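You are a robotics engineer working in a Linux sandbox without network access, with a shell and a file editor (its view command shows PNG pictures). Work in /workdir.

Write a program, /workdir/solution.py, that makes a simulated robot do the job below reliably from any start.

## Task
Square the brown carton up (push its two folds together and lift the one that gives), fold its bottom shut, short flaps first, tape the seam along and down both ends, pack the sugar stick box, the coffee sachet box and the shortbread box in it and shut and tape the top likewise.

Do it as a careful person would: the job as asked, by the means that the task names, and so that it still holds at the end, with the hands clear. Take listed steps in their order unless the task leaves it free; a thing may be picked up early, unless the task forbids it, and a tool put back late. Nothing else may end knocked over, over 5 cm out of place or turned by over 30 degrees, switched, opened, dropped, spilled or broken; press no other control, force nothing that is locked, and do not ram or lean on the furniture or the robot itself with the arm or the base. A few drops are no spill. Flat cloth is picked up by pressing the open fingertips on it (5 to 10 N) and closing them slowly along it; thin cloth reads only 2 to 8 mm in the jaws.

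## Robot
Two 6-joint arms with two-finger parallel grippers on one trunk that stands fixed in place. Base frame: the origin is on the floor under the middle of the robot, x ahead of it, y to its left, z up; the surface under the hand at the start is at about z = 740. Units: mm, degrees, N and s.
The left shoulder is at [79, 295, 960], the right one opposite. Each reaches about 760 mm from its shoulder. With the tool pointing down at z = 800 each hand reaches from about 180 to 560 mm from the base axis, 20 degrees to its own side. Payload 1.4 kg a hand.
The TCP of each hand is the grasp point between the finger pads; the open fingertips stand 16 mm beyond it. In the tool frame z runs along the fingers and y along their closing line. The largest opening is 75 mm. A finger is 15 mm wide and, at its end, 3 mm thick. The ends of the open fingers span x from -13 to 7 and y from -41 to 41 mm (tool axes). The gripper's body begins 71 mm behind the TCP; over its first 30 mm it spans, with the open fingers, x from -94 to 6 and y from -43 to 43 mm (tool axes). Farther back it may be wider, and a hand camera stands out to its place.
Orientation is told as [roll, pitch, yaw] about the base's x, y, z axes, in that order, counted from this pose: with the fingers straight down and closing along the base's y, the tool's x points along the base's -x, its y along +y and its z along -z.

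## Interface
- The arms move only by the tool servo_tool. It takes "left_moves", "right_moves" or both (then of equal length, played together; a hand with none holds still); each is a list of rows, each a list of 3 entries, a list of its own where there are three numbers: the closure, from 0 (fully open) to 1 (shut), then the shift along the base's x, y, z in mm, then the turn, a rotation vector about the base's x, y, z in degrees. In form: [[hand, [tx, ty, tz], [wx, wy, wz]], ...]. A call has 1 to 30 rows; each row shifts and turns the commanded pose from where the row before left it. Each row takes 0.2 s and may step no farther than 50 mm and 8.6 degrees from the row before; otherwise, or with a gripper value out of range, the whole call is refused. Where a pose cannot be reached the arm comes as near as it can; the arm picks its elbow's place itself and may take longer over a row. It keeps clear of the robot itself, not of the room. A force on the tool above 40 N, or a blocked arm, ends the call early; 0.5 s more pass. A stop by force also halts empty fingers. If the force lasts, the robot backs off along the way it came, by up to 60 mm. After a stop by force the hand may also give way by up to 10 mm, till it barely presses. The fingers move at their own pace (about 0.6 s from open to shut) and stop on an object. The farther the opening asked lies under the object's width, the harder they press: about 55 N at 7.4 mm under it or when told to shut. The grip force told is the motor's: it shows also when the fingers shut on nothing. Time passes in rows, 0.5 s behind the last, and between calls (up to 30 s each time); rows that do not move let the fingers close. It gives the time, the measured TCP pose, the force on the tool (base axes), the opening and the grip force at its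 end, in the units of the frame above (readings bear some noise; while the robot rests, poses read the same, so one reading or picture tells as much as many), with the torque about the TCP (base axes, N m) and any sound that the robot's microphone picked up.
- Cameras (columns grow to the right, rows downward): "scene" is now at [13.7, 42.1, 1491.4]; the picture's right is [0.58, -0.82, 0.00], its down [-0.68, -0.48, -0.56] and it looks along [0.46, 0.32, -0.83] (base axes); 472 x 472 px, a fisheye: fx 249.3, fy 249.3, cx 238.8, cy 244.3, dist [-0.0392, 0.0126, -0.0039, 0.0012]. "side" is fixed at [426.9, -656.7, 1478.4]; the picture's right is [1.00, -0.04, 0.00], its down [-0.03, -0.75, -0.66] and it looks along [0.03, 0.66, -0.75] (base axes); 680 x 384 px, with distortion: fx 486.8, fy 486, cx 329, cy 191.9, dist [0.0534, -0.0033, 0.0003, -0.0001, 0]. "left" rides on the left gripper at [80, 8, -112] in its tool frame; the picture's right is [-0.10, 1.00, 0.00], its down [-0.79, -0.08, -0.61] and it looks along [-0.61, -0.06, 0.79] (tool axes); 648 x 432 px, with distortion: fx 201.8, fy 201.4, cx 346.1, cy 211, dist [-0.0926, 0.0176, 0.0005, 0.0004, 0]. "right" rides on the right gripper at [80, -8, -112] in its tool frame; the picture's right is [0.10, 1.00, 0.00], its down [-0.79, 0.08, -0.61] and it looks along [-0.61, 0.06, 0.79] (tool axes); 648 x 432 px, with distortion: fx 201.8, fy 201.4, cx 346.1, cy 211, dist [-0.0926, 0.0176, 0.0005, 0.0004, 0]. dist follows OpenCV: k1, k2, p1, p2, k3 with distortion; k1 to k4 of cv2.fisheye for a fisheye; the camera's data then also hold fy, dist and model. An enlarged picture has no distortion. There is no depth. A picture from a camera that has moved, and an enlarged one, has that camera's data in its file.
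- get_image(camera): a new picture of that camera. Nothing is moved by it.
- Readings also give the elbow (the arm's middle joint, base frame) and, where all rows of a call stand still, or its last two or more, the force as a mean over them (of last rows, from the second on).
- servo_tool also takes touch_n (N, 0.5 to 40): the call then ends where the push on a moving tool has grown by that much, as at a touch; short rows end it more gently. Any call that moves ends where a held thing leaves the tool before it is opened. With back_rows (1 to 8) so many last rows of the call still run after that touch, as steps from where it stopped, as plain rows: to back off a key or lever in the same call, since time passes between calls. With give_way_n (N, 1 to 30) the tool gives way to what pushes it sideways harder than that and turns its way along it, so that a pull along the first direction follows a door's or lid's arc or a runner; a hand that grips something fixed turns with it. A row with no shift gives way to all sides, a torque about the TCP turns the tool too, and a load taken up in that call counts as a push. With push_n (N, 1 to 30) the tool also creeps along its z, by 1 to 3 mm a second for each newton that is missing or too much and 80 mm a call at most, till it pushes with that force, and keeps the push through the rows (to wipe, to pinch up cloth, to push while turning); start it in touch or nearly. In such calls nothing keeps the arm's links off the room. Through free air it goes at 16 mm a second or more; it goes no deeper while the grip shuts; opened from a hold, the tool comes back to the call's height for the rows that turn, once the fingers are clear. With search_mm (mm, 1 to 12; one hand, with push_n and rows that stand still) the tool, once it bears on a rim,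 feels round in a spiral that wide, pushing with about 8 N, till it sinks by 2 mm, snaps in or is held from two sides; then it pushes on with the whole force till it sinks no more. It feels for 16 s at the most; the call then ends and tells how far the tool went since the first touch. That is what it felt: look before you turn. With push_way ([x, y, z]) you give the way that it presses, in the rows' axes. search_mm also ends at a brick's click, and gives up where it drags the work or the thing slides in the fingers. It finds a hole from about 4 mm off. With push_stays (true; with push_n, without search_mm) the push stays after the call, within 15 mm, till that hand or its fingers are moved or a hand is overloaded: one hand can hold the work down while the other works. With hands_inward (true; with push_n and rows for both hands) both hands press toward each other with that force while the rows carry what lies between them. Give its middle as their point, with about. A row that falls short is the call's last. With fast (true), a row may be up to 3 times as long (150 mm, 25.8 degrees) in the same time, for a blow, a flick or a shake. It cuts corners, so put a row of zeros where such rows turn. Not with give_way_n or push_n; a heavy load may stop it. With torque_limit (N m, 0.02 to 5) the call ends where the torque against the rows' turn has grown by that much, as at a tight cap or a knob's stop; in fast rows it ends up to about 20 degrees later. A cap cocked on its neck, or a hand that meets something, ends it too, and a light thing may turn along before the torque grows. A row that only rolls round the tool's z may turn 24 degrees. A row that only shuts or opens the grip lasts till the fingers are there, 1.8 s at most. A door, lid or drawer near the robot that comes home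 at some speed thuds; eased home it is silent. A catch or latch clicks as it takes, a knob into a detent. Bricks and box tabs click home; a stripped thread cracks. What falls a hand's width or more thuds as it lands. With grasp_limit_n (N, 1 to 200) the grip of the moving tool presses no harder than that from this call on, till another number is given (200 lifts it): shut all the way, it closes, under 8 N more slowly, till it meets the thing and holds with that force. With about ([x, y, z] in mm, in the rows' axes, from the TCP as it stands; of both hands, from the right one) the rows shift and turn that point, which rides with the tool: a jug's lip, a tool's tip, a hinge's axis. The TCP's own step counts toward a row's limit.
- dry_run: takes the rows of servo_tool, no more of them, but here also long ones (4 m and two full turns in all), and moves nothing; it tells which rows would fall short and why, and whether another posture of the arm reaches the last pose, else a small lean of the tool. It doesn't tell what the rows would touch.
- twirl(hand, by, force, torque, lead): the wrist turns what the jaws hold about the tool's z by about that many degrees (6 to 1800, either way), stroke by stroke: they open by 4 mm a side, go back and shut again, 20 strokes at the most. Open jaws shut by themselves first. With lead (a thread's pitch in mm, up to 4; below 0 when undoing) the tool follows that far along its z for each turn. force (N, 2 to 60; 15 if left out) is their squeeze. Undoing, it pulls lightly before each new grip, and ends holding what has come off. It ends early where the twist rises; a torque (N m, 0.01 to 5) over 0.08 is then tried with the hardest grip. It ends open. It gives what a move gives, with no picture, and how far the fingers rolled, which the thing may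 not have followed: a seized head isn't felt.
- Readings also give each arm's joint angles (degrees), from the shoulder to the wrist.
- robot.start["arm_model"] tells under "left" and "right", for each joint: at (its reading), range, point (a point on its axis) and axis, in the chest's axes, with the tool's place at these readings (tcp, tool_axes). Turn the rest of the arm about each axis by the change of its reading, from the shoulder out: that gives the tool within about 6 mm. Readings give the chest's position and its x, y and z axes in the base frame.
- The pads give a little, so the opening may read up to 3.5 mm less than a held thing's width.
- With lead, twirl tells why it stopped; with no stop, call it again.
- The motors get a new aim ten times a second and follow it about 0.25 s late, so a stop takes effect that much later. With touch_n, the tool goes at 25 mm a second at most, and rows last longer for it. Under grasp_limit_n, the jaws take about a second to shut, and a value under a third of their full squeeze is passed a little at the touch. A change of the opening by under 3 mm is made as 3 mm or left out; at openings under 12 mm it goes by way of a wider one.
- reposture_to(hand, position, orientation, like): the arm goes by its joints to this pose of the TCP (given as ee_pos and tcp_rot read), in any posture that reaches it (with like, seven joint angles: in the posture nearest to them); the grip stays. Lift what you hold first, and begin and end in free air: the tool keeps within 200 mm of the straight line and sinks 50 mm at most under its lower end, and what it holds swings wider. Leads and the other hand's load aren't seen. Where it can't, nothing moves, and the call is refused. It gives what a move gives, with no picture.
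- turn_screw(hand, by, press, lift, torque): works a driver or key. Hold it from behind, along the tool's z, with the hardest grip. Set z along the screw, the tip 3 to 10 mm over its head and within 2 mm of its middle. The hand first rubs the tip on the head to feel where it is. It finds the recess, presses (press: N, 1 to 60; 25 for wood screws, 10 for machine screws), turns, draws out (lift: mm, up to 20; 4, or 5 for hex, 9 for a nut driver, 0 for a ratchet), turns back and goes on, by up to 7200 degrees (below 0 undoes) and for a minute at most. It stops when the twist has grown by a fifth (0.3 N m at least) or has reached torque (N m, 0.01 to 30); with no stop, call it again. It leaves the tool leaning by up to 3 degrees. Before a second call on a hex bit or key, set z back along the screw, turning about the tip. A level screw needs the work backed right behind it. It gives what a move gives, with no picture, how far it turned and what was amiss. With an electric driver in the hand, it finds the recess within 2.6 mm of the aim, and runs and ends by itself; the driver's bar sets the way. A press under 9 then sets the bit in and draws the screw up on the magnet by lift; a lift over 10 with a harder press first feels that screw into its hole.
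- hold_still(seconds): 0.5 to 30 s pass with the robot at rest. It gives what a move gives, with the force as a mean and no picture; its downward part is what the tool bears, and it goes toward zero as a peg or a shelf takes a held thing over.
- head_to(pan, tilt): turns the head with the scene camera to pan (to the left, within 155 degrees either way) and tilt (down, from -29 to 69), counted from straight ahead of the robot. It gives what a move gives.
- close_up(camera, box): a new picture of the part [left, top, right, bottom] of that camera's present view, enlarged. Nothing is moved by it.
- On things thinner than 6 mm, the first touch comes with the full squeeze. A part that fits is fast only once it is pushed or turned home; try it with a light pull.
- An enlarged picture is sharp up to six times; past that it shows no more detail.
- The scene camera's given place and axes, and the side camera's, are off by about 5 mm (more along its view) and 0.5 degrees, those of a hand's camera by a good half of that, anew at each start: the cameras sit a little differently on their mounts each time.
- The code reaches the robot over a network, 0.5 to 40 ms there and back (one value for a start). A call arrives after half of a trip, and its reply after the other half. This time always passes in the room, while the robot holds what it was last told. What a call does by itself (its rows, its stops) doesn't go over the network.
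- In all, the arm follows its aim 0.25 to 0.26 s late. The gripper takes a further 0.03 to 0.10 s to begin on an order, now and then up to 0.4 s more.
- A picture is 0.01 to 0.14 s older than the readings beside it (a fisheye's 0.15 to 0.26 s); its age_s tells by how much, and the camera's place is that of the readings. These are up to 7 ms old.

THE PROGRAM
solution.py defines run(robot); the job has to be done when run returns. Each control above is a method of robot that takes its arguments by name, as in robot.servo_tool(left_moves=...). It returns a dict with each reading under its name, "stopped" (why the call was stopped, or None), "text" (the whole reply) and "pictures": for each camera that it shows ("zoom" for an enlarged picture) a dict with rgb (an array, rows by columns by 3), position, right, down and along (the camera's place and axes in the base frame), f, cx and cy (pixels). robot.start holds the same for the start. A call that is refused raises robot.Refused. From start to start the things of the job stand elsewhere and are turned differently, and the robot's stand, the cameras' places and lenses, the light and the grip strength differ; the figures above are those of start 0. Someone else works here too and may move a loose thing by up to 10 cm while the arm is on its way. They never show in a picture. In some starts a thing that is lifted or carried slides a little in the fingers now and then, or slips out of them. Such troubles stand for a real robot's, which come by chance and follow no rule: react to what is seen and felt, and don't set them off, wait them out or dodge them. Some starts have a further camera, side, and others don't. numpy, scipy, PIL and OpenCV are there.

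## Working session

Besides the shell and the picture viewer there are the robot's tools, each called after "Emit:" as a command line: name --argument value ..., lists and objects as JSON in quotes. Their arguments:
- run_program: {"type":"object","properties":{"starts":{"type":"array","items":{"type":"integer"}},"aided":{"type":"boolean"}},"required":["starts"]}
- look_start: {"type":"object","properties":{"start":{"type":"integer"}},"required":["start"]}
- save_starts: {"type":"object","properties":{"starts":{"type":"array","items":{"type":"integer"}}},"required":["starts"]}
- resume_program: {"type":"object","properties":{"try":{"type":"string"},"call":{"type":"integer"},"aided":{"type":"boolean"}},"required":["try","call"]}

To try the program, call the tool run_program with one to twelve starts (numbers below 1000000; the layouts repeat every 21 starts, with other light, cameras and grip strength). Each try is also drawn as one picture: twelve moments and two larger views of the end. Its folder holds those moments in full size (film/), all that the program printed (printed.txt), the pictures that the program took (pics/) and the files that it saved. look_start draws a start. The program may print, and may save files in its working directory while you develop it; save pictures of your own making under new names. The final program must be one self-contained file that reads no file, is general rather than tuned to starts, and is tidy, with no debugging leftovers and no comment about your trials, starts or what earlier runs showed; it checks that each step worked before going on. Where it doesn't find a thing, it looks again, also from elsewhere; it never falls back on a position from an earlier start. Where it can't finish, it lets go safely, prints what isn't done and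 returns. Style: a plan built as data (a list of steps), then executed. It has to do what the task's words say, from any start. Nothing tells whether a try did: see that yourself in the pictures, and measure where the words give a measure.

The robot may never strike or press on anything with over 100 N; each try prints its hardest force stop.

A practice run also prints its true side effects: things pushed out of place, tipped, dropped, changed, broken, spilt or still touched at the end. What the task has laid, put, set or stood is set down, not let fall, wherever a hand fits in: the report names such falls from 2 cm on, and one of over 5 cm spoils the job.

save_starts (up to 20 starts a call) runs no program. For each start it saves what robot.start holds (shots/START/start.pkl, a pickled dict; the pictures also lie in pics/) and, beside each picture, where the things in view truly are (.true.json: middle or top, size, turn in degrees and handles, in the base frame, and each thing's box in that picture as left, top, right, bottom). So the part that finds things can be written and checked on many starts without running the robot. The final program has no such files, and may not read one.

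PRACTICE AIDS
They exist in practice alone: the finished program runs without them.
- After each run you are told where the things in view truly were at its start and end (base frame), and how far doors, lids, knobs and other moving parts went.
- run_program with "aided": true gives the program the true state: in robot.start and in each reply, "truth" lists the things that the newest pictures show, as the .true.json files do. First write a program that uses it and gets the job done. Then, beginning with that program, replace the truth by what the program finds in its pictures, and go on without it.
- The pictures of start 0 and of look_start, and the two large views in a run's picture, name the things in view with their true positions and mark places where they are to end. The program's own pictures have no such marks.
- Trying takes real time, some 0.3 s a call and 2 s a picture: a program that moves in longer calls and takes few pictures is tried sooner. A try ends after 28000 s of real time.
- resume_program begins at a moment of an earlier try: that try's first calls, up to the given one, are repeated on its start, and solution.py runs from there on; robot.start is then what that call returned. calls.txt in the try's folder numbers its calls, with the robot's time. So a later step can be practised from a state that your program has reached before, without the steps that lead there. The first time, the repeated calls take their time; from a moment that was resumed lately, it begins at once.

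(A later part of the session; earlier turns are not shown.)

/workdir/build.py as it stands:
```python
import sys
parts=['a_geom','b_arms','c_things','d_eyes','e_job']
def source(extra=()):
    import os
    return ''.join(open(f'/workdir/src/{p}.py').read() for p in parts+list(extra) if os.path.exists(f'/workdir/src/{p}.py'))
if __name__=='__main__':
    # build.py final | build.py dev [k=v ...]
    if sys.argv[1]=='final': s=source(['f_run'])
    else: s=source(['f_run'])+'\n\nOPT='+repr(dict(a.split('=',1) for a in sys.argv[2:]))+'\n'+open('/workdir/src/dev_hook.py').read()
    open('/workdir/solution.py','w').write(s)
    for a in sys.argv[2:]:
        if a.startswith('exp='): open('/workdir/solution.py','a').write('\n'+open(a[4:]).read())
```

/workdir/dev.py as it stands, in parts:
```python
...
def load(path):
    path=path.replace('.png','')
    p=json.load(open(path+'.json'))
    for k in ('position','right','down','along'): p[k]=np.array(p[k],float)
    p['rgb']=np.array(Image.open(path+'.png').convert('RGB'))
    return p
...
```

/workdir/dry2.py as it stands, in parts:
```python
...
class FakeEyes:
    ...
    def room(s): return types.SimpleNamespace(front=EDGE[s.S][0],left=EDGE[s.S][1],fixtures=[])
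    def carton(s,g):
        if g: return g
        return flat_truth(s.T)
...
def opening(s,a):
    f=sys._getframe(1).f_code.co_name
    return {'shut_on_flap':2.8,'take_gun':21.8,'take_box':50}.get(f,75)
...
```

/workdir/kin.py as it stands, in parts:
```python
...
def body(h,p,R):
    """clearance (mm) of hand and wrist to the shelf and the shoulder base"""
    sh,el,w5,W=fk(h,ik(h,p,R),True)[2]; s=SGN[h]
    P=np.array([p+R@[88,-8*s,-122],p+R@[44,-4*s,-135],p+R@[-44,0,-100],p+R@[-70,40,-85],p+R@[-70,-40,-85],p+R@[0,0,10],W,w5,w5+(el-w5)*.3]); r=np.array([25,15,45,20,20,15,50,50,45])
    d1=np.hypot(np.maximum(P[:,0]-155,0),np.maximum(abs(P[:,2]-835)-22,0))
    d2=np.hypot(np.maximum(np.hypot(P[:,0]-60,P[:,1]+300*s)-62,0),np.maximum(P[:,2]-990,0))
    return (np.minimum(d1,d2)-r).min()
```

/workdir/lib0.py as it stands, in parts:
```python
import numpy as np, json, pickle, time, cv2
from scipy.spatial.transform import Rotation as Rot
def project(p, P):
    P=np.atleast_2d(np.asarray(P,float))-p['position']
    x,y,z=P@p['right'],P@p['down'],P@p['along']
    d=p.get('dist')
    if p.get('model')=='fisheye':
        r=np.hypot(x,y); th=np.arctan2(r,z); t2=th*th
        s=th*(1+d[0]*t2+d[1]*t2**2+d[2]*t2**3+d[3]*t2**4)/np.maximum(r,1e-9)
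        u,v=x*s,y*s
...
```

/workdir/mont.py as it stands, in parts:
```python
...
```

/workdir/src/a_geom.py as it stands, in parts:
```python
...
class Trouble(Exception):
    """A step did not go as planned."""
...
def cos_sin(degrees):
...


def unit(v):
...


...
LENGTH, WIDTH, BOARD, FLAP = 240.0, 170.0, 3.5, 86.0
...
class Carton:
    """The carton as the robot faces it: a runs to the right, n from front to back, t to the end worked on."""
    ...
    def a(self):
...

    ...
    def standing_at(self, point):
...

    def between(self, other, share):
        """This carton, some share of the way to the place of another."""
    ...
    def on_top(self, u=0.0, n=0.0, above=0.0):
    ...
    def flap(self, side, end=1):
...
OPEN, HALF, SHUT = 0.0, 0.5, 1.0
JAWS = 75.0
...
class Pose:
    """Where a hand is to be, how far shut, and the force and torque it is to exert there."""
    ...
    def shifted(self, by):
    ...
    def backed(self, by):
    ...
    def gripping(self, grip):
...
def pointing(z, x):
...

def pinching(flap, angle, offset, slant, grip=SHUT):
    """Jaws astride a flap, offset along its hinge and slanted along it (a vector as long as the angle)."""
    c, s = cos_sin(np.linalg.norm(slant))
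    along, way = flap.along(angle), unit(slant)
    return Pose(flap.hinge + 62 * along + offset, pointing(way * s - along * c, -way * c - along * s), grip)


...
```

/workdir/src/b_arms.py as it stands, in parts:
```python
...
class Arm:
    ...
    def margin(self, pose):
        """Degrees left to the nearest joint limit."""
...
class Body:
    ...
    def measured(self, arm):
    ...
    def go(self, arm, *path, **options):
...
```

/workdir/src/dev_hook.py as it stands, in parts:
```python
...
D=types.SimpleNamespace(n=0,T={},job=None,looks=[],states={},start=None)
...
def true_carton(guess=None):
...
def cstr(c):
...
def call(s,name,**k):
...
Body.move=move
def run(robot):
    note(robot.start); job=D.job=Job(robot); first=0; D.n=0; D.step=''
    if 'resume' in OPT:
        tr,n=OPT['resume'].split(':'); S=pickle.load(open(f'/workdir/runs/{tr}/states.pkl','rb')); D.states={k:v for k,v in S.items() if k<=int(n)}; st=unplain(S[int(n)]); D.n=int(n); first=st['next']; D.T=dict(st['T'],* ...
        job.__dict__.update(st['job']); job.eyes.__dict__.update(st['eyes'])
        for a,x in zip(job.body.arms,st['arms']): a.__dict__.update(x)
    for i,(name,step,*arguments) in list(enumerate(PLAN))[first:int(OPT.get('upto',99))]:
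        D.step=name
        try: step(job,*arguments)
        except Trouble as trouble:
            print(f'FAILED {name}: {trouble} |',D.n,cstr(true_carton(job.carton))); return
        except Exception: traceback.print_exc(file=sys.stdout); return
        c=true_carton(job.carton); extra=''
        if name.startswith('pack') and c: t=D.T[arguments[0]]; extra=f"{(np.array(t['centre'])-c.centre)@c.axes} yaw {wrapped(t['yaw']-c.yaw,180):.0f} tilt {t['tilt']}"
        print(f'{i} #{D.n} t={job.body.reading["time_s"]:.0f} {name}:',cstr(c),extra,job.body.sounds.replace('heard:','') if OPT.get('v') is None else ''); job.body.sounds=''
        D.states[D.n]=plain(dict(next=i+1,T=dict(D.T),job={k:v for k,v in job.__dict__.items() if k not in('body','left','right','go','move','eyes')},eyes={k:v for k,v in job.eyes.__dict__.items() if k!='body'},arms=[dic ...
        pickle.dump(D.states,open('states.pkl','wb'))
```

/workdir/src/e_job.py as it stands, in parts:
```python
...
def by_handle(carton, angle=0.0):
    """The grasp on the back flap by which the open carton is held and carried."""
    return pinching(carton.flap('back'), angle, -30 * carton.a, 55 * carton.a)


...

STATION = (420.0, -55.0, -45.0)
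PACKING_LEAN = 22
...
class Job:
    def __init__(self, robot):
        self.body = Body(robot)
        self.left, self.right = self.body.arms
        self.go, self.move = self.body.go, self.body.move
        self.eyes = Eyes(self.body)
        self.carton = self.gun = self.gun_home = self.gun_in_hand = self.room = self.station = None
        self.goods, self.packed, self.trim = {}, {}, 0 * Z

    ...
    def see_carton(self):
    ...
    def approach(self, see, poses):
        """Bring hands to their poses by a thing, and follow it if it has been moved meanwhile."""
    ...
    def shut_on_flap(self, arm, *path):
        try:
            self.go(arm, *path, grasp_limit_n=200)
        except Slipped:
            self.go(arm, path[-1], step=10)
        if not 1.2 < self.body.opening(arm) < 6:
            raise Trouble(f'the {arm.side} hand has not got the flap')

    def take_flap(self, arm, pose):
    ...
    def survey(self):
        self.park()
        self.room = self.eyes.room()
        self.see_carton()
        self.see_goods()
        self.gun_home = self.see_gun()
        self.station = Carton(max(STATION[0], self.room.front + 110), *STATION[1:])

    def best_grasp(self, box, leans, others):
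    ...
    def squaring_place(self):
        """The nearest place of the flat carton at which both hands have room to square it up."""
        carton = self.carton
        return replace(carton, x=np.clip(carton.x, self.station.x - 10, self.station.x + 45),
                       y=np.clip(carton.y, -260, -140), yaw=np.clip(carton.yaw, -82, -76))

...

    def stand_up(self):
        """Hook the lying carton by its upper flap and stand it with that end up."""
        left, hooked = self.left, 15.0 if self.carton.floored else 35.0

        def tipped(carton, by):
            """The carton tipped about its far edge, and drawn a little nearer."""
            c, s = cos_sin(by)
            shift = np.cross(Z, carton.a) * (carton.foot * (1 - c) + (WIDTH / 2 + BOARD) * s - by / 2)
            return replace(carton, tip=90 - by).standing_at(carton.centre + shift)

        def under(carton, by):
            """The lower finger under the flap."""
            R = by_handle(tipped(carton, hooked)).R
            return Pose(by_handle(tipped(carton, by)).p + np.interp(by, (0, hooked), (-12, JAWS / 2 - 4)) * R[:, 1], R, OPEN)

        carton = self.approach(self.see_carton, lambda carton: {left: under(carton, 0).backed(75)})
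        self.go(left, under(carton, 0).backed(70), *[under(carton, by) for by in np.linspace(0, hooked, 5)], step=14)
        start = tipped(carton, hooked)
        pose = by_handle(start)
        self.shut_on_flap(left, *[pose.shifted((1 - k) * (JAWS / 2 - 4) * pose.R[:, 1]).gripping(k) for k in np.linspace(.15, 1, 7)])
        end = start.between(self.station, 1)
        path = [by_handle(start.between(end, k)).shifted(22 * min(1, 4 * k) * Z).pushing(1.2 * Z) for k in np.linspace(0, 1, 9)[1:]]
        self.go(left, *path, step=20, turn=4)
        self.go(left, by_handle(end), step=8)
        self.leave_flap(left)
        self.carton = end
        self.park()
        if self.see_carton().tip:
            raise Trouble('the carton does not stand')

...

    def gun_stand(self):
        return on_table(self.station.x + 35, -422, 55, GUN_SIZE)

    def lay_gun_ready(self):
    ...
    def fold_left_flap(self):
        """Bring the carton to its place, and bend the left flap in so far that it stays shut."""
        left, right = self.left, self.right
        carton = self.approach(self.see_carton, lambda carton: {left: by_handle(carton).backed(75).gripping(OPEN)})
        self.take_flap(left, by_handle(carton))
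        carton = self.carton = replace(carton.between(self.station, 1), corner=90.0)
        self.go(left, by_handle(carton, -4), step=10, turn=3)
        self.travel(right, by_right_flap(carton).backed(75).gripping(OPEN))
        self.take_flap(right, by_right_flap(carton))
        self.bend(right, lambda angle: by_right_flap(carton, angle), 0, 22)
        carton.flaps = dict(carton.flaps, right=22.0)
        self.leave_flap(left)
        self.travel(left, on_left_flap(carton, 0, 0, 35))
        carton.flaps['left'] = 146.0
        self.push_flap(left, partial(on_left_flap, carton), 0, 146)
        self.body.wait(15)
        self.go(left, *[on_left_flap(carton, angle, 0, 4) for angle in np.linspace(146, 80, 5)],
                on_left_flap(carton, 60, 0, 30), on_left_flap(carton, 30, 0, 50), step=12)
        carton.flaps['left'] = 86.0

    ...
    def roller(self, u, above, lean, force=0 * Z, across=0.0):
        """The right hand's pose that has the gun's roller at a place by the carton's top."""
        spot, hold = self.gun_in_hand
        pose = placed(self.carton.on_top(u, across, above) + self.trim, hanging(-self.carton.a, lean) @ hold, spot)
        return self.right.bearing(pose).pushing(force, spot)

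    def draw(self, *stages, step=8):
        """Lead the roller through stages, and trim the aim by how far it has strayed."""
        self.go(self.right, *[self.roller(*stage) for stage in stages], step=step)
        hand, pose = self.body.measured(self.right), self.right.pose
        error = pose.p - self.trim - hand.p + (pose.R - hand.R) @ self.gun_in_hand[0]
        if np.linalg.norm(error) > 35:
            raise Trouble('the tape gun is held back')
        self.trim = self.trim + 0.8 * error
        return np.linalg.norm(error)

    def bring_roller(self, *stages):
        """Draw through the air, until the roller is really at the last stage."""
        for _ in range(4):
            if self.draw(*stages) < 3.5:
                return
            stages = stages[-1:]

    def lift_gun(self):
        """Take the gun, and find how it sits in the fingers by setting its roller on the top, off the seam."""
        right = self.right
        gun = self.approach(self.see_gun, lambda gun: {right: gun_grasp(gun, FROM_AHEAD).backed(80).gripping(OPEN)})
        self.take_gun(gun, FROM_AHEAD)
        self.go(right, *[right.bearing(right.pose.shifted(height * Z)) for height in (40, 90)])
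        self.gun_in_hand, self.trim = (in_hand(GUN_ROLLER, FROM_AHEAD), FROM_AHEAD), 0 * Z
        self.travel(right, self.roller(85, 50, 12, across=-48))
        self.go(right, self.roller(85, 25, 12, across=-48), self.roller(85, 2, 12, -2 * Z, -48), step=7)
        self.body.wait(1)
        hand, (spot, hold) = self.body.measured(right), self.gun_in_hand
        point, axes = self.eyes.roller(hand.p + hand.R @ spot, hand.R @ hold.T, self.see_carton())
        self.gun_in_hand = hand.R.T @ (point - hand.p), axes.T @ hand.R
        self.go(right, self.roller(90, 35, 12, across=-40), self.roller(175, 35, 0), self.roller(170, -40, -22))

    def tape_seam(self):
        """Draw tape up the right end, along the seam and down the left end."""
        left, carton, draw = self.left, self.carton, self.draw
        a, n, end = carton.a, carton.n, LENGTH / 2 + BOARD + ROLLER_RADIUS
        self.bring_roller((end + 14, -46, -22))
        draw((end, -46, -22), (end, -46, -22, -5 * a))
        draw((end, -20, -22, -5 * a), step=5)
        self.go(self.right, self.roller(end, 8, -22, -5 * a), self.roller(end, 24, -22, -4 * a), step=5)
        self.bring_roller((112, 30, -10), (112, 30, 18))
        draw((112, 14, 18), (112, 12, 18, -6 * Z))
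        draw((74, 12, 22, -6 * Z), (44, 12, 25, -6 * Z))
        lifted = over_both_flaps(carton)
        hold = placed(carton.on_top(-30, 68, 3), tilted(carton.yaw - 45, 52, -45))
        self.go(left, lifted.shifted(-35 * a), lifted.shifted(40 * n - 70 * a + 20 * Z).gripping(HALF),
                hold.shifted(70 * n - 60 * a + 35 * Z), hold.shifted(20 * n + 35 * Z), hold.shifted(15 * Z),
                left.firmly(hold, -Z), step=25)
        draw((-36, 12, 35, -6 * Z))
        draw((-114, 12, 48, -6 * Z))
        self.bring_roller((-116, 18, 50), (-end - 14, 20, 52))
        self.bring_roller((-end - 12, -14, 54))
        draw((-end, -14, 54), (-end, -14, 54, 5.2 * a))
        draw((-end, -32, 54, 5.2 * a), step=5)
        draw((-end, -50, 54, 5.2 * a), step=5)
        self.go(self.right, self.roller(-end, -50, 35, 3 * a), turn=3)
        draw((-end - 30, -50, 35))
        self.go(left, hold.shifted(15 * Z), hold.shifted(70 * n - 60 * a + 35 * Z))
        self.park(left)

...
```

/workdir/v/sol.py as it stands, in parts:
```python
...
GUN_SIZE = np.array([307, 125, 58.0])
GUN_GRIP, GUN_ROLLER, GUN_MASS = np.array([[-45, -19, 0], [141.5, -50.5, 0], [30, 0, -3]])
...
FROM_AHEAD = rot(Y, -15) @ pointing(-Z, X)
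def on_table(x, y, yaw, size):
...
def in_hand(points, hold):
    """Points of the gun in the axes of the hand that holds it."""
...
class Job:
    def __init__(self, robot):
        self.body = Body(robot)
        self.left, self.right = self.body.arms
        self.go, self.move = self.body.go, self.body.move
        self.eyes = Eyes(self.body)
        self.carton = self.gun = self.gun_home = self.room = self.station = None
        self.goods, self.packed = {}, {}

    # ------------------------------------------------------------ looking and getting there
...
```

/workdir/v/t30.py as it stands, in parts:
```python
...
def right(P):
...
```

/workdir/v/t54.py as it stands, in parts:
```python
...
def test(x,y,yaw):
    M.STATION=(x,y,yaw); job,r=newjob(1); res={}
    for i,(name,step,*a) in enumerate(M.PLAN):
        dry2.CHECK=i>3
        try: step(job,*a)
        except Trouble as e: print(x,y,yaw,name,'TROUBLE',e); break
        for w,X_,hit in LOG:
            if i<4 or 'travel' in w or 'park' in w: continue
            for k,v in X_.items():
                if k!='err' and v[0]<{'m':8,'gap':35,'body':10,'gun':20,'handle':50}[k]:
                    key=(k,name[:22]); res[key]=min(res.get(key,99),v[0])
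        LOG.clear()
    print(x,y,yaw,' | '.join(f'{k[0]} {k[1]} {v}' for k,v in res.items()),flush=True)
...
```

```bash
cd /workdir && python3 - <<'E'
s=open('src/e_job.py').read()
s=s.replace("STATION = (420.0, -55.0, -45.0)","STATION = Carton(440.0, -80.0, -42.0)")
s=s.replace("        self.station = Carton(max(STATION[0], self.room.front + 110), *STATION[1:])\n","")
s=s.replace(" = self.room = self.station = None"," = self.room = None")
s=s.replace('''        carton = self.carton
        return replace(carton, x=np.clip(carton.x, self.station.x - 10, self.station.x + 45),''','''        carton, nearest = self.carton, max(410, self.room.front + 100)
        return replace(carton, x=np.clip(carton.x, nearest, nearest + 55),''')
s=s.replace("self.station.x + 35, -422","460, -422").replace("self.station","STATION")
s=s.replace('''    def gun_stand(self):
        return on_table(460, -422, 55, GUN_SIZE)
''','''    def gun_stand(self):
        return on_table(max(455, self.room.front + 145), -422, 55, GUN_SIZE)
''')
open('src/e_job.py','w').write(s)
E
sed -i 's/M.STATION=(x,y,yaw)/M.STATION=Carton(x,y,yaw)/' v/t54.py; python3 v/t54.py 440,-80,-42
python3 build.py dev v=tape_seam,pack
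```

```text
    carry coffee sachet box [462. 197.] -> [460. 250.] 45
440.0 -80.0 -42.0 gap fold the left bottom f 24 | handle tape the bottom 34 | gap fold the left top flap 23 | handle tape the top 42
```

Emit:
run_program --starts '[1]' --aided true

```text
start 1: the program ran to its end; ended at 491 s after 198 calls; force stops 0; side effects: order carton front top is still touched; picture: runs/100_start1/film.png
truly, at the start (base frame, mm): brown carton middle [471.0, -60.0, 742.0], turned -88.0 degrees; sugar stick box middle [330.0, 179.0, 758.0], turned 31.0 degrees; brown carton inside top [427.0, -62.0, 828.0], turned -88.0 degrees; coffee sachet box middle [462.0, 197.0, 760.0], turned -97.0 degrees; shortbread box middle [582.0, 190.0, 757.0], turned 12.0 degrees; brown carton left bottom flap middle [380.0, -29.0, 749.0], turned to 0.0 degrees (shut 90.0, open 0.0); brown carton front bottom flap middle [377.0, -64.0, 742.0], turned to 0.0 degrees (shut 90.0, open 0.0); brown carton back bottom flap middle [384.0, -234.0, 752.0], turned to 0.0 degrees (shut 90.0, open 0.0); brown carton left wall middle [470.0, -25.0, 749.0], turned to 2.0 degrees (shut 90.0, open 0.0); brown carton right bottom flap middle [390.0, -269.0, 745.0], turned to -0.0 degrees (shut 90.0, open 0.0); brown carton back wall middle [478.0, -230.0, 752.0], turned to 178.0 degrees (shut 90.0, open 0.0); brown carton left top flap middle [559.0, -21.0, 749.0], turned to 0.0 degrees (shut 90.0, open 0.0); brown carton right wall middle [480.0, -265.0, 745.0], turned to 2.0 degrees (shut 90.0, open 0.0); brown carton front top flap middle [565.0, -56.0, 742.0], turned to 0.0 degrees (shut 90.0, open 0.0); brown carton back top flap middle [572.0, -226.0, 752.0], turned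 to 0.0 degrees (shut 90.0, open 0.0); brown carton right top flap middle [570.0, -261.0, 745.0], turned to -0.0 degrees (shut 90.0, open 0.0)
truly, at the end (base frame, mm): brown carton middle [481.0, -53.0, 935.0], turned -38.0 degrees; sugar stick box middle [330.0, 179.0, 758.0], turned 31.0 degrees; brown carton inside top [510.0, -35.0, 843.0], turned -38.0 degrees; coffee sachet box middle [456.0, 251.0, 760.0], turned -135.0 degrees; shortbread box middle [582.0, 190.0, 757.0], turned 12.0 degrees; brown carton front top flap middle [423.0, -125.0, 948.0], turned to 1.0 degrees (shut 90.0, open 0.0); brown carton left top flap middle [330.0, -65.0, 847.0], turned to 0.1 degrees (shut 90.0, open 0.0); brown carton front bottom flap middle [513.0, -22.0, 885.0], turned to 90.1 degrees (shut 90.0, open 0.0); brown carton left wall middle [386.0, 4.0, 834.0], turned to 90.2 degrees (shut 90.0, open 0.0); brown carton right top flap middle [522.0, -213.0, 878.0], turned to 0.0 degrees (shut 90.0, open 0.0); brown carton left bottom flap middle [448.0, 14.0, 833.0], turned to 91.2 degrees (shut 90.0, open 0.0); brown carton back top flap middle [424.0, -158.0, 779.0], turned to 1.0 degrees (shut 90.0, open 0.0); brown carton right wall middle [577.0, -143.0, 865.0], turned to 90.2 degrees (shut 90.0, open 0.0); brown carton right bottom flap middle [573.0, -81.0, 853.0], turned to 89.8 degrees (shut 90.0, open 0.0); brown carton back bottom flap middle [513.0, -39.0, 799.0], turned to 90.0 degrees (shut 90.0, open 0.0); brown carton back wall middle [482.0, -86.0, 764.0], turned to 89.8 degrees (shut 90.0, open 0.0)
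truly, parts that move: brown carton left bottom flap turns from 90 (shut) to 0 (open) degrees: 0 at the start, 0 to 153.8 on the way, 91.2 at the end; brown carton front bottom flap turns from 90 (shut) to 0 (open) degrees: 0 at the start, -2.2 to 90.3 on the way, 90.1 at the end; brown carton back bottom flap turns from 90 (shut) to 0 (open) degrees: 0 at the start, -1.6 to 90.3 on the way, 90 at the end; brown carton left wall turns from 90 (shut) to 0 (open) degrees: 2 at the start, 2 to 135 on the way, 90.2 at the end; brown carton right bottom flap turns from 90 (shut) to 0 (open) degrees: -0 at the start, -0 to 95.3 on the way, 89.8 at the end; brown carton back wall turns from 90 (shut) to 0 (open) degrees: 178 at the start, 45 to 178 on the way, 89.8 at the end; brown carton left top flap turns from 90 (shut) to 0 (open) degrees: 0 at the start, 0 to 0.2 on the way, 0.1 at the end; brown carton right wall turns from 90 (shut) to 0 (open) degrees: 2 at the start, 2 to 135 on the way, 90.2 at the end
 b90  
   151 draw (450,-89) yaw -41 l94 r90 f89 b90 er[-0. -4. -6.]   rol[149.  -4. -50.]
   152 draw (450,-89) yaw -41 l94 r90 f89 b90 er[-1. -4. -5.]   rol[149.  -1. -46.]
   153 draw (450,-89) yaw -41 l94 r90 f89 b90 er[-2. -0. -4.]  rip  rol[129.   1. -43.]
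   154 draw (450,-89) yaw -41 l94 r90 f89 b90 er[-4.  3. -2.]   rol[130.   1. -17.]
   155 tape_seam (450,-89) yaw -41 l94 r90 f89 b90 er[-18.  17.  -2.]   rol[97. -6. 38.]
   156 draw (450,-89) yaw -41 l94 r90 f89 b90 er[-2. -4. -8.]   rol[116.  -8.  20.]
   157 draw (450,-89) yaw -41 l94 r90 f89 b90 er[-4. -3. -5.]   rol[113.  -1.  31.]
   158 draw (450,-89) yaw -41 l94 r90 f90 b90 er[  4. -14. -27.]  rip  rol[128. -15. -10.]
   159 draw (436,-88) yaw -48 l94 r90 f90 b90 er[  0.  -6. -20.]  rip, rip  rol[48. 17. 15.]
   160 tape_seam (435,-87) yaw -48 l94 r90 f90 b90 el[-1.  4. -3.]  
   161 draw (435,-87) yaw -48 l94 r90 f90 b90 er[ -3.  -4. -17.]  snap, rip  rol[-30.   7.  14.]
   162 draw (435,-87) yaw -48 l94 r90 f90 b90 er[ -2.  -5. -16.]  rip, rip  rol[-101.    1.   13.]
   163 draw (435,-87) yaw -48 l94 r90 f90 b90 er[-1. -4. -4.]   rol[-136.    1.   34.]
   164 draw (435,-87) yaw -48 l94 r90 f90 b90 er[-1. -2. -3.]   rol[-137.   -5.   25.]
   165 draw (435,-87) yaw -48 l94 r90 f90 b90 er[-0. -2. -4.]   rol[-136.   -6.   20.]
   166 draw (435,-87) yaw -48 l94 r90 f90 b90 er[-2.  0.  2.]   rol[-143.   -2.  -13.]
   167 draw (435,-87) yaw -48 l94 r90 f90 b90 er[-5.  5. -1.]   rol[-142.   -4.  -17.]
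   168 draw (435,-87) yaw -48 l94 r90 f90 b90 er[-8.  7. -0.]   rol[-142.   -5.  -14.]
   169 draw (435,-87) yaw -48 l94 r90 f90 b90 er[-10.   9.   1.]   rol[-141.   -5.  -14.]
   170 draw (450,-96) yaw -42 l94 r90 f90 b90 er[-7.  7. -0.]  rip  rol[-138.    3.  -15.]
   171 draw (450,-96) yaw -42 l94 r90 f90 b90 er[-6.  6.  5.]  rip  rol[-138.    4.  -28.]
   172 draw (450,-96) yaw -42 l94 r90 f90 b90 er[-4.  6.  5.]  rip  rol[-138.    4.  -49.]
   173 tape_seam (450,-96) yaw -42 l94 r90 f90 b90 er[-7.  7.  3.]  snap  rol[-142.    2.  -49.]
   174 draw (450,-96) yaw -42 l94 r90 f90 b90 er[-0. -4. -4.]   rol[-154.  -11.  -53.]
   175 tape_seam (450,-96) yaw -42 l94 r90 f90 b90 el[ 1.  0. -5.]  
10 #176 t=420 tape the bottom: (450,-96) yaw -42 l94 r90 f90 b90  
11 #181 t=440 lay the tape gun aside: (450,-96) yaw -42 l94 r90 f90 b90  
12 #192 t=474 lay the carton down: (466,-81) yaw -43 tip 90   
FAILED stand it upright: the left hand has not got the flap | 198 (482,-70) yaw -38 tip 81 roll 7 dz 14
```

```bash
cd /workdir && cat > pr.sh <<'E'
#!/bin/bash
# pr.sh [pattern] : printed.txt of the newest run(s)
for d in $(ls -d runs/${1:-$(ls runs | tail -1)}*); do echo "== $d"; cut -c1-190 $d/printed.txt | sed 's/  */ /g;s/\. / /g;s/\.\]/]/g'; done
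E
chmod +x pr.sh; ./pr.sh
```

```text
== runs/100_start1
0 #8 t=12 look round: (475,-145) yaw -88 tip 90 al 2 
1 #22 t=34 set the goods ready: (475,-145) yaw -88 tip 90 al 2 
2 #31 t=51 slide the carton into place: (473,-146) yaw -84 tip 90 al 2 
3 #54 t=128 square the carton up: (460,-20) yaw -84 tip 90 al 94 
4 #65 t=160 stand it bottom up: (442,-83) yaw -42 al 87 
5 #73 t=175 lay the tape gun ready: (442,-83) yaw -42 al 87 
6 #102 t=241 fold the left bottom flap: (447,-88) yaw -41 l94 r22 
7 #121 t=284 fold the right bottom flap: (450,-88) yaw -41 l94 r89 f52 
8 #136 t=330 fold the long bottom flaps: (450,-89) yaw -41 l94 r90 f90 b90 
 roller true-read (u,n,z) [ 8.3 3.8 -7.6] turn [ 0.2 -2.8 0.9] true [ 86.1 -37.3 11.4]
9 #150 t=365 take the tape gun: (450,-89) yaw -41 l94 r90 f89 b90 
 151 draw (450,-89) yaw -41 l94 r90 f89 b90 er[-0 -4 -6] rol[149 -4 -50]
 152 draw (450,-89) yaw -41 l94 r90 f89 b90 er[-1 -4 -5] rol[149 -1 -46]
 153 draw (450,-89) yaw -41 l94 r90 f89 b90 er[-2 -0 -4] rip rol[129 1 -43]
 154 draw (450,-89) yaw -41 l94 r90 f89 b90 er[-4 3 -2] rol[130 1 -17]
 155 tape_seam (450,-89) yaw -41 l94 r90 f89 b90 er[-18 17 -2] rol[97 -6 38]
 156 draw (450,-89) yaw -41 l94 r90 f89 b90 er[-2 -4 -8] rol[116 -8 20]
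 157 draw (450,-89) yaw -41 l94 r90 f89 b90 er[-4 -3 -5] rol[113 -1 31]
 158 draw (450,-89) yaw -41 l94 r90 f90 b90 er[ 4 -14 -27] rip rol[128 -15 -10]
 159 draw (436,-88) yaw -48 l94 r90 f90 b90 er[ 0 -6 -20] rip, rip rol[48 17 15]
 160 tape_seam (435,-87) yaw -48 l94 r90 f90 b90 el[-1 4 -3] 
 161 draw (435,-87) yaw -48 l94 r90 f90 b90 er[ -3 -4 -17] snap, rip rol[-30 7 14]
 162 draw (435,-87) yaw -48 l94 r90 f90 b90 er[ -2 -5 -16] rip, rip rol[-101 1 13]
 163 draw (435,-87) yaw -48 l94 r90 f90 b90 er[-1 -4 -4] rol[-136 1 34]
 164 draw (435,-87) yaw -48 l94 r90 f90 b90 er[-1 -2 -3] rol[-137 -5 25]
 165 draw (435,-87) yaw -48 l94 r90 f90 b90 er[-0 -2 -4] rol[-136 -6 20]
 166 draw (435,-87) yaw -48 l94 r90 f90 b90 er[-2 0 2] rol[-143 -2 -13]
 167 draw (435,-87) yaw -48 l94 r90 f90 b90 er[-5 5 -1] rol[-142 -4 -17]
 168 draw (435,-87) yaw -48 l94 r90 f90 b90 er[-8 7 -0] rol[-142 -5 -14]
 169 draw (435,-87) yaw -48 l94 r90 f90 b90 er[-10 9 1] rol[-141 -5 -14]
 170 draw (450,-96) yaw -42 l94 r90 f90 b90 er[-7 7 -0] rip rol[-138 3 -15]
 171 draw (450,-96) yaw -42 l94 r90 f90 b90 er[-6 6 5] rip rol[-138 4 -28]
 172 draw (450,-96) yaw -42 l94 r90 f90 b90 er[-4 6 5] rip rol[-138 4 -49]
 173 tape_seam (450,-96) yaw -42 l94 r90 f90 b90 er[-7 7 3] snap rol[-142 2 -49]
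 174 draw (450,-96) yaw -42 l94 r90 f90 b90 er[-0 -4 -4] rol[-154 -11 -53]
 175 tape_seam (450,-96) yaw -42 l94 r90 f90 b90 el[ 1 0 -5] 
10 #176 t=420 tape the bottom: (450,-96) yaw -42 l94 r90 f90 b90 
11 #181 t=440 lay the tape gun aside: (450,-96) yaw -42 l94 r90 f90 b90 
12 #192 t=474 lay the carton down: (466,-81) yaw -43 tip 90 
FAILED stand it upright: the left hand has not got the flap | 198 (482,-70) yaw -38 tip 81 roll 7 dz 14 
```

```bash
cd /workdir && python3 -c "
from PIL import Image; i=Image.open('/workdir/runs/100_start1/film.png'); w,h=i.size; i.crop((0,int(h*.6),w,h)).save('/workdir/v/a.png')"; tail -5 runs/100_start1/calls.txt;  python3 -c "
import pickle
l=pickle.load(open('runs/100_start1/looks.pkl','rb'))[-1]; print(l['n'],l['reading'])"
```

```text
194 480.8 s servo_tool
195 485.1 s servo_tool
196 485.1 s close_up
197 488.7 s servo_tool
198 490.6 s servo_tool
196 {'stopped': None, 'time_s': 485.1, 'left_ee_pos': [291.2, -135.6, 918.5], 'left_tcp_rot': [81.6, -12.8, -98.0], 'left_wrist_force': [-0.8, -1.0, 2.4], 'left_moment': [0.16, 0.06, -0.01], 'left_grip_width': 74.5, 'left_finger_force': 0.1, 'left_joint angles': [82.0, 43.1, 0.0, 102.8, -30.7, 160.4, -53.2], 'left_elbow': [87.8, 102.1, 1152.8], 'right_ee_pos': [261.1, -523.8, 980.2], 'right_tcp_rot': [0.2, -25.0, -25.0], 'right_wrist_force': [0.9, -1.2, 0.6], 'right_moment': [-0.02, -0.09, -0.01], 'right_grip_width': 74.9, 'right_finger_force': 0.0, 'right_joint angles': [-50.7, -5.9, 0.0, 110.8, 52.4, 79.3, -23.6], 'right_elbow': [55.1, -293.9, 1223.2], "left joints allow a turn about the tool's z of": [60.0, -40.0], 'chest position': [-0.2, -0.3, 960.0], 'chest axes': [[1.0, 0.0, 0.0], [0.0, 1.0, 0.0], [0.0, 0.0, 1.0]], 'head pan, tilt': [-8.1, 52.0]}
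```

View /workdir/v/a.png

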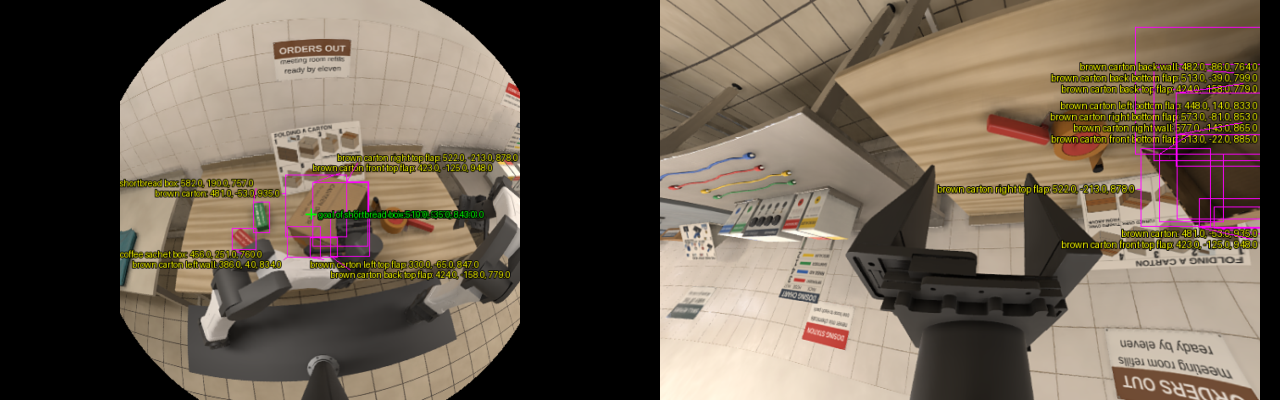

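```bash
cd /workdir && python3 - <<'E'
s=open('src/e_job.py').read()
a=s.index("    def draw(self"); b=s.index("    def bring_roller")
s=s[:a]+'''    def draw(self, *stages, step=8):
        """Lead the roller through stages. Where it strays, trim the aim; where it bears on the carton, note the surface."""
        self.go(self.right, *[self.roller(*stage) for stage in stages], step=step)
        hand, pose = self.body.measured(self.right), self.right.pose
        error = pose.p - self.trim - hand.p + (pose.R - hand.R) @ self.gun_in_hand[0]
        if np.linalg.norm(error) > 35:
            raise Trouble('the tape gun is held back')
        push = unit(stages[-1][3]) if len(stages[-1]) > 3 else 0 * Z
        self.offset = self.offset - push * (error @ push)
        self.trim = self.trim + 0.8 * (error - push * (error @ push))
        return np.linalg.norm(error)

'''+s[b:]
s=s.replace("self.carton.on_top(u, across, above) + self.trim,","self.carton.on_top(u, across, above) + self.offset + self.trim,")
s=s.replace("self.goods, self.packed, self.trim = {}, {}, 0 * Z","self.goods, self.packed = {}, {}\n        self.offset = self.trim = 0 * Z")
s=s.replace("self.gun_in_hand, self.trim = (in_hand(GUN_ROLLER, FROM_AHEAD), FROM_AHEAD), 0 * Z","self.gun_in_hand = in_hand(GUN_ROLLER, FROM_AHEAD), FROM_AHEAD\n        self.offset = self.trim = 0 * Z")
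s=s.replace('''        self.bring_roller((112, 30, -10), (112, 30, 18))
        draw((112, 14, 18), (112, 12, 18, -6 * Z))
''','''        self.bring_roller((100, 30, -10), (100, 24, 18))
        draw((100, 8, 18), (100, 8, 18), (100, 12, 18, -2 * Z), (100, 12, 18, -6 * Z), step=5)
        draw((110, 12, 18, -6 * Z), step=4)
''')
s=s.replace("raise Trouble(f'the {arm.side} hand has not got the flap')","raise Trouble(f'the {arm.side} hand has not got the flap (jaws at {self.body.opening(arm)} mm)')")
open('src/e_job.py','w').write(s)
s=open('src/dev_hook.py').read()
s=s.replace("""            print(f'FAILED {name}: {trouble} |',D.n,cstr(true_carton(job.carton))); return""","""            print(f'FAILED {name}: {trouble} |',D.n,cstr(true_carton(job.carton))); post_mortem(job); return""")
s=s.replace("def run(robot):","""def post_mortem(job):
    b=job.body; P=job.carton.centre if job.carton else [450,-100,800]
    for cam,h in (('scene',90),('side',150)):
        try:
            u,v=_project(b.call('get_image',camera=cam)['pictures'][cam],P)[0]; b.call('close_up',camera=cam,box=[int(max(u-h,0)),int(max(v-h*.8,0)),int(u+h),int(min(v+h*.8,384))])
        except Exception as e: print('no',cam)
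def run(robot):""")
open('src/dev_hook.py','w').write(s)
E
python3 build.py dev v=stand_up,pack resume=100_start1:192 upto=17
```

```text
(no output)
```

Emit:
resume_program --try "100_start1" --call 192 --aided true

```text
start 1: the program ran to its end; ended at 491 s after 10 calls; force stops 0; side effects: order carton front top is still touched; picture: runs/101_start1/film.png
truly, at the start (base frame, mm): brown carton middle [471.0, -60.0, 742.0], turned -88.0 degrees; sugar stick box middle [330.0, 179.0, 758.0], turned 31.0 degrees; brown carton inside top [427.0, -62.0, 828.0], turned -88.0 degrees; coffee sachet box middle [462.0, 197.0, 760.0], turned -97.0 degrees; shortbread box middle [582.0, 190.0, 757.0], turned 12.0 degrees; brown carton left bottom flap middle [380.0, -29.0, 749.0], turned to 0.0 degrees (shut 90.0, open 0.0); brown carton front bottom flap middle [377.0, -64.0, 742.0], turned to 0.0 degrees (shut 90.0, open 0.0); brown carton back bottom flap middle [384.0, -234.0, 752.0], turned to 0.0 degrees (shut 90.0, open 0.0); brown carton left wall middle [470.0, -25.0, 749.0], turned to 2.0 degrees (shut 90.0, open 0.0); brown carton right bottom flap middle [390.0, -269.0, 745.0], turned to -0.0 degrees (shut 90.0, open 0.0); brown carton back wall middle [478.0, -230.0, 752.0], turned to 178.0 degrees (shut 90.0, open 0.0); brown carton left top flap middle [559.0, -21.0, 749.0], turned to 0.0 degrees (shut 90.0, open 0.0); brown carton right wall middle [480.0, -265.0, 745.0], turned to 2.0 degrees (shut 90.0, open 0.0); brown carton front top flap middle [565.0, -56.0, 742.0], turned to 0.0 degrees (shut 90.0, open 0.0); brown carton back top flap middle [572.0, -226.0, 752.0], turned to 0.0 degrees (shut 90.0, open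 0.0); brown carton right top flap middle [570.0, -261.0, 745.0], turned to -0.0 degrees (shut 90.0, open 0.0)
truly, at the end (base frame, mm): brown carton middle [483.0, -53.0, 935.0], turned -38.0 degrees; sugar stick box middle [330.0, 179.0, 758.0], turned 31.0 degrees; brown carton inside top [511.0, -37.0, 843.0], turned -38.0 degrees; coffee sachet box middle [456.0, 251.0, 760.0], turned -135.0 degrees; shortbread box middle [582.0, 190.0, 757.0], turned 12.0 degrees; brown carton front top flap middle [425.0, -126.0, 949.0], turned to 1.6 degrees (shut 90.0, open 0.0); brown carton left top flap middle [332.0, -66.0, 848.0], turned to 0.1 degrees (shut 90.0, open 0.0); brown carton front bottom flap middle [515.0, -23.0, 885.0], turned to 90.1 degrees (shut 90.0, open 0.0); brown carton left wall middle [388.0, 3.0, 834.0], turned to 90.2 degrees (shut 90.0, open 0.0); brown carton right top flap middle [523.0, -214.0, 880.0], turned to 0.0 degrees (shut 90.0, open 0.0); brown carton left bottom flap middle [450.0, 12.0, 833.0], turned to 91.1 degrees (shut 90.0, open 0.0); brown carton back top flap middle [425.0, -160.0, 780.0], turned to 1.0 degrees (shut 90.0, open 0.0); brown carton right wall middle [579.0, -145.0, 866.0], turned to 90.2 degrees (shut 90.0, open 0.0); brown carton right bottom flap middle [574.0, -82.0, 853.0], turned to 89.8 degrees (shut 90.0, open 0.0); brown carton back bottom flap middle [514.0, -40.0, 799.0], turned to 90.0 degrees (shut 90.0, open 0.0); brown carton back wall middle [483.0, -88.0, 765.0], turned to 89.8 degrees (shut 90.0, open 0.0)
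truly, parts that move: brown carton left bottom flap turns from 90 (shut) to 0 (open) degrees: 0 at the start, 0 to 153.8 on the way, 91.1 at the end; brown carton front bottom flap turns from 90 (shut) to 0 (open) degrees: 0 at the start, -2.2 to 90.3 on the way, 90.1 at the end; brown carton back bottom flap turns from 90 (shut) to 0 (open) degrees: 0 at the start, -1.6 to 90.3 on the way, 90 at the end; brown carton left wall turns from 90 (shut) to 0 (open) degrees: 2 at the start, 2 to 135 on the way, 90.2 at the end; brown carton right bottom flap turns from 90 (shut) to 0 (open) degrees: -0 at the start, -0 to 95.3 on the way, 89.8 at the end; brown carton back wall turns from 90 (shut) to 0 (open) degrees: 178 at the start, 45 to 178 on the way, 89.8 at the end; brown carton left top flap turns from 90 (shut) to 0 (open) degrees: 0 at the start, 0 to 0.2 on the way, 0.1 at the end; brown carton right wall turns from 90 (shut) to 0 (open) degrees: 2 at the start, 2 to 135 on the way, 90.2 at the end
   195 approach (466,-81) yaw -43 tip 90  el[ 0. -4.  4.]  
   197 stand_up (470,-72) yaw -43 tip 78  el[-1.  0. -6.]  
   198 shut_on_f (484,-71) yaw -38 tip 81 roll 7 dz 14 b2 el[1. 1. 1.]  
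FAILED stand it upright: the left hand has not got the flap (jaws at 33.1 mm) | 198 (484,-71) yaw -38 tip 81 roll 7 dz 14 b2
```

```bash
cd /workdir && python3 mont.py v/a.png 2 1 $(ls runs/101_start1/pics/*zoom.png | tail -2)
```

```text
(no output)
```

View /workdir/v/a.png

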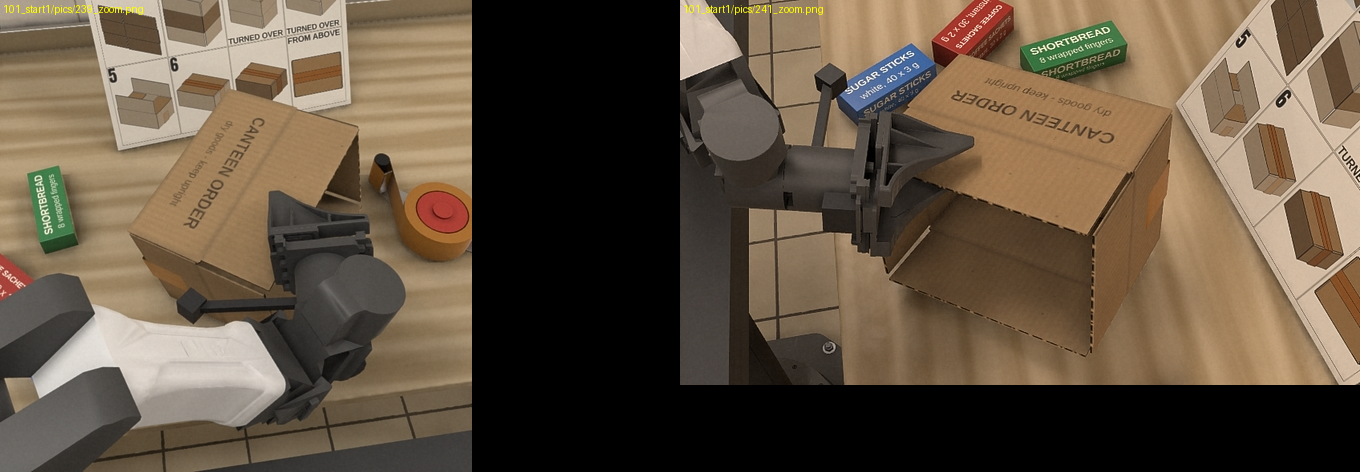

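```bash
cd /workdir && python3 - <<'E'
s=open('src/e_job.py').read()
a=s.index("    def stand_up(self)"); b=s.index("        end = start.between(STATION, 1)")
s=s[:a]+'''    def hook_flap(self):
        """Raise the lying carton's upper flap on one finger until the jaws can shut on it; gives the carton then."""
        left, hooked = self.left, 35.0

        def tipped(carton, by):
            """The carton tipped about its far edge, and drawn a little nearer."""
            c, s = cos_sin(by)
            shift = np.cross(Z, carton.a) * (carton.foot * (1 - c) + (WIDTH / 2 + BOARD) * s - by / 2)
            return replace(carton, tip=90 - by).standing_at(carton.centre + shift)

        def under(carton, by):
            R = by_handle(tipped(carton, hooked)).R
            return Pose(by_handle(tipped(carton, by)).p + np.interp(by, (0, hooked), (-12, JAWS / 2 - 4)) * R[:, 1], R, OPEN)

        carton = self.approach(self.see_carton, lambda carton: {left: under(carton, 0).backed(75)})
        self.go(left, under(carton, 0).backed(70), *[under(carton, by) for by in np.linspace(0, hooked, 5)], step=14)
        pose = by_handle(tipped(carton, hooked))
        self.shut_on_flap(left, *[pose.shifted((1 - k) * (JAWS / 2 - 4) * pose.R[:, 1]).gripping(k) for k in np.linspace(.15, 1, 7)])
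        return tipped(carton, hooked)

    def take_handle(self):
        carton = self.approach(self.see_carton, lambda carton: {self.left: by_handle(carton).backed(75).gripping(OPEN)})
        self.take_flap(self.left, by_handle(carton))
        return carton

    def stand_up(self):
        """Take the lying carton by its upper flap and stand it with that end up."""
        left, pose = self.left, by_handle(self.see_carton())
        start = self.take_handle() if min(left.margin(pose), left.margin(pose.backed(75))) > 6 else self.hook_flap()
'''+s[b:]
s=s.replace('''        carton = self.approach(self.see_carton, lambda carton: {left: by_handle(carton).backed(75).gripping(OPEN)})
        self.take_flap(left, by_handle(carton))
        carton = self.carton = replace(carton.between(STATION, 1), corner=90.0)''','''        carton = self.carton = replace(self.take_handle().between(STATION, 1), corner=90.0)''')
s=s.replace("angle, -30 * carton.a, 55 * carton.a)","angle, -30 * carton.a, 55 * carton.a, 66)")
open('src/e_job.py','w').write(s)
s=open('src/a_geom.py').read()
s=s.replace("def pinching(flap, angle, offset, slant, grip=SHUT):","def pinching(flap, angle, offset, slant, radius=62):").replace("return Pose(flap.hinge + 62 * along + offset, pointing(way * s - along * c, -way * c - along * s), grip)","return Pose(flap.hinge + radius * along + offset, pointing(way * s - along * c, -way * c - along * s))")
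open('src/a_geom.py','w').write(s)
E
python3 v/t54.py 440,-80,-42; python3 build.py dev v=stand_up,pack resume=100_start1:192
```

```text
    carry coffee sachet box [462. 197.] -> [460. 250.] 45
440.0 -80.0 -42.0 gap fold the left bottom f 24 | handle tape the bottom 34 | body stand it upright 8 | gap fold the left top flap 23 | handle tape the top 42
```

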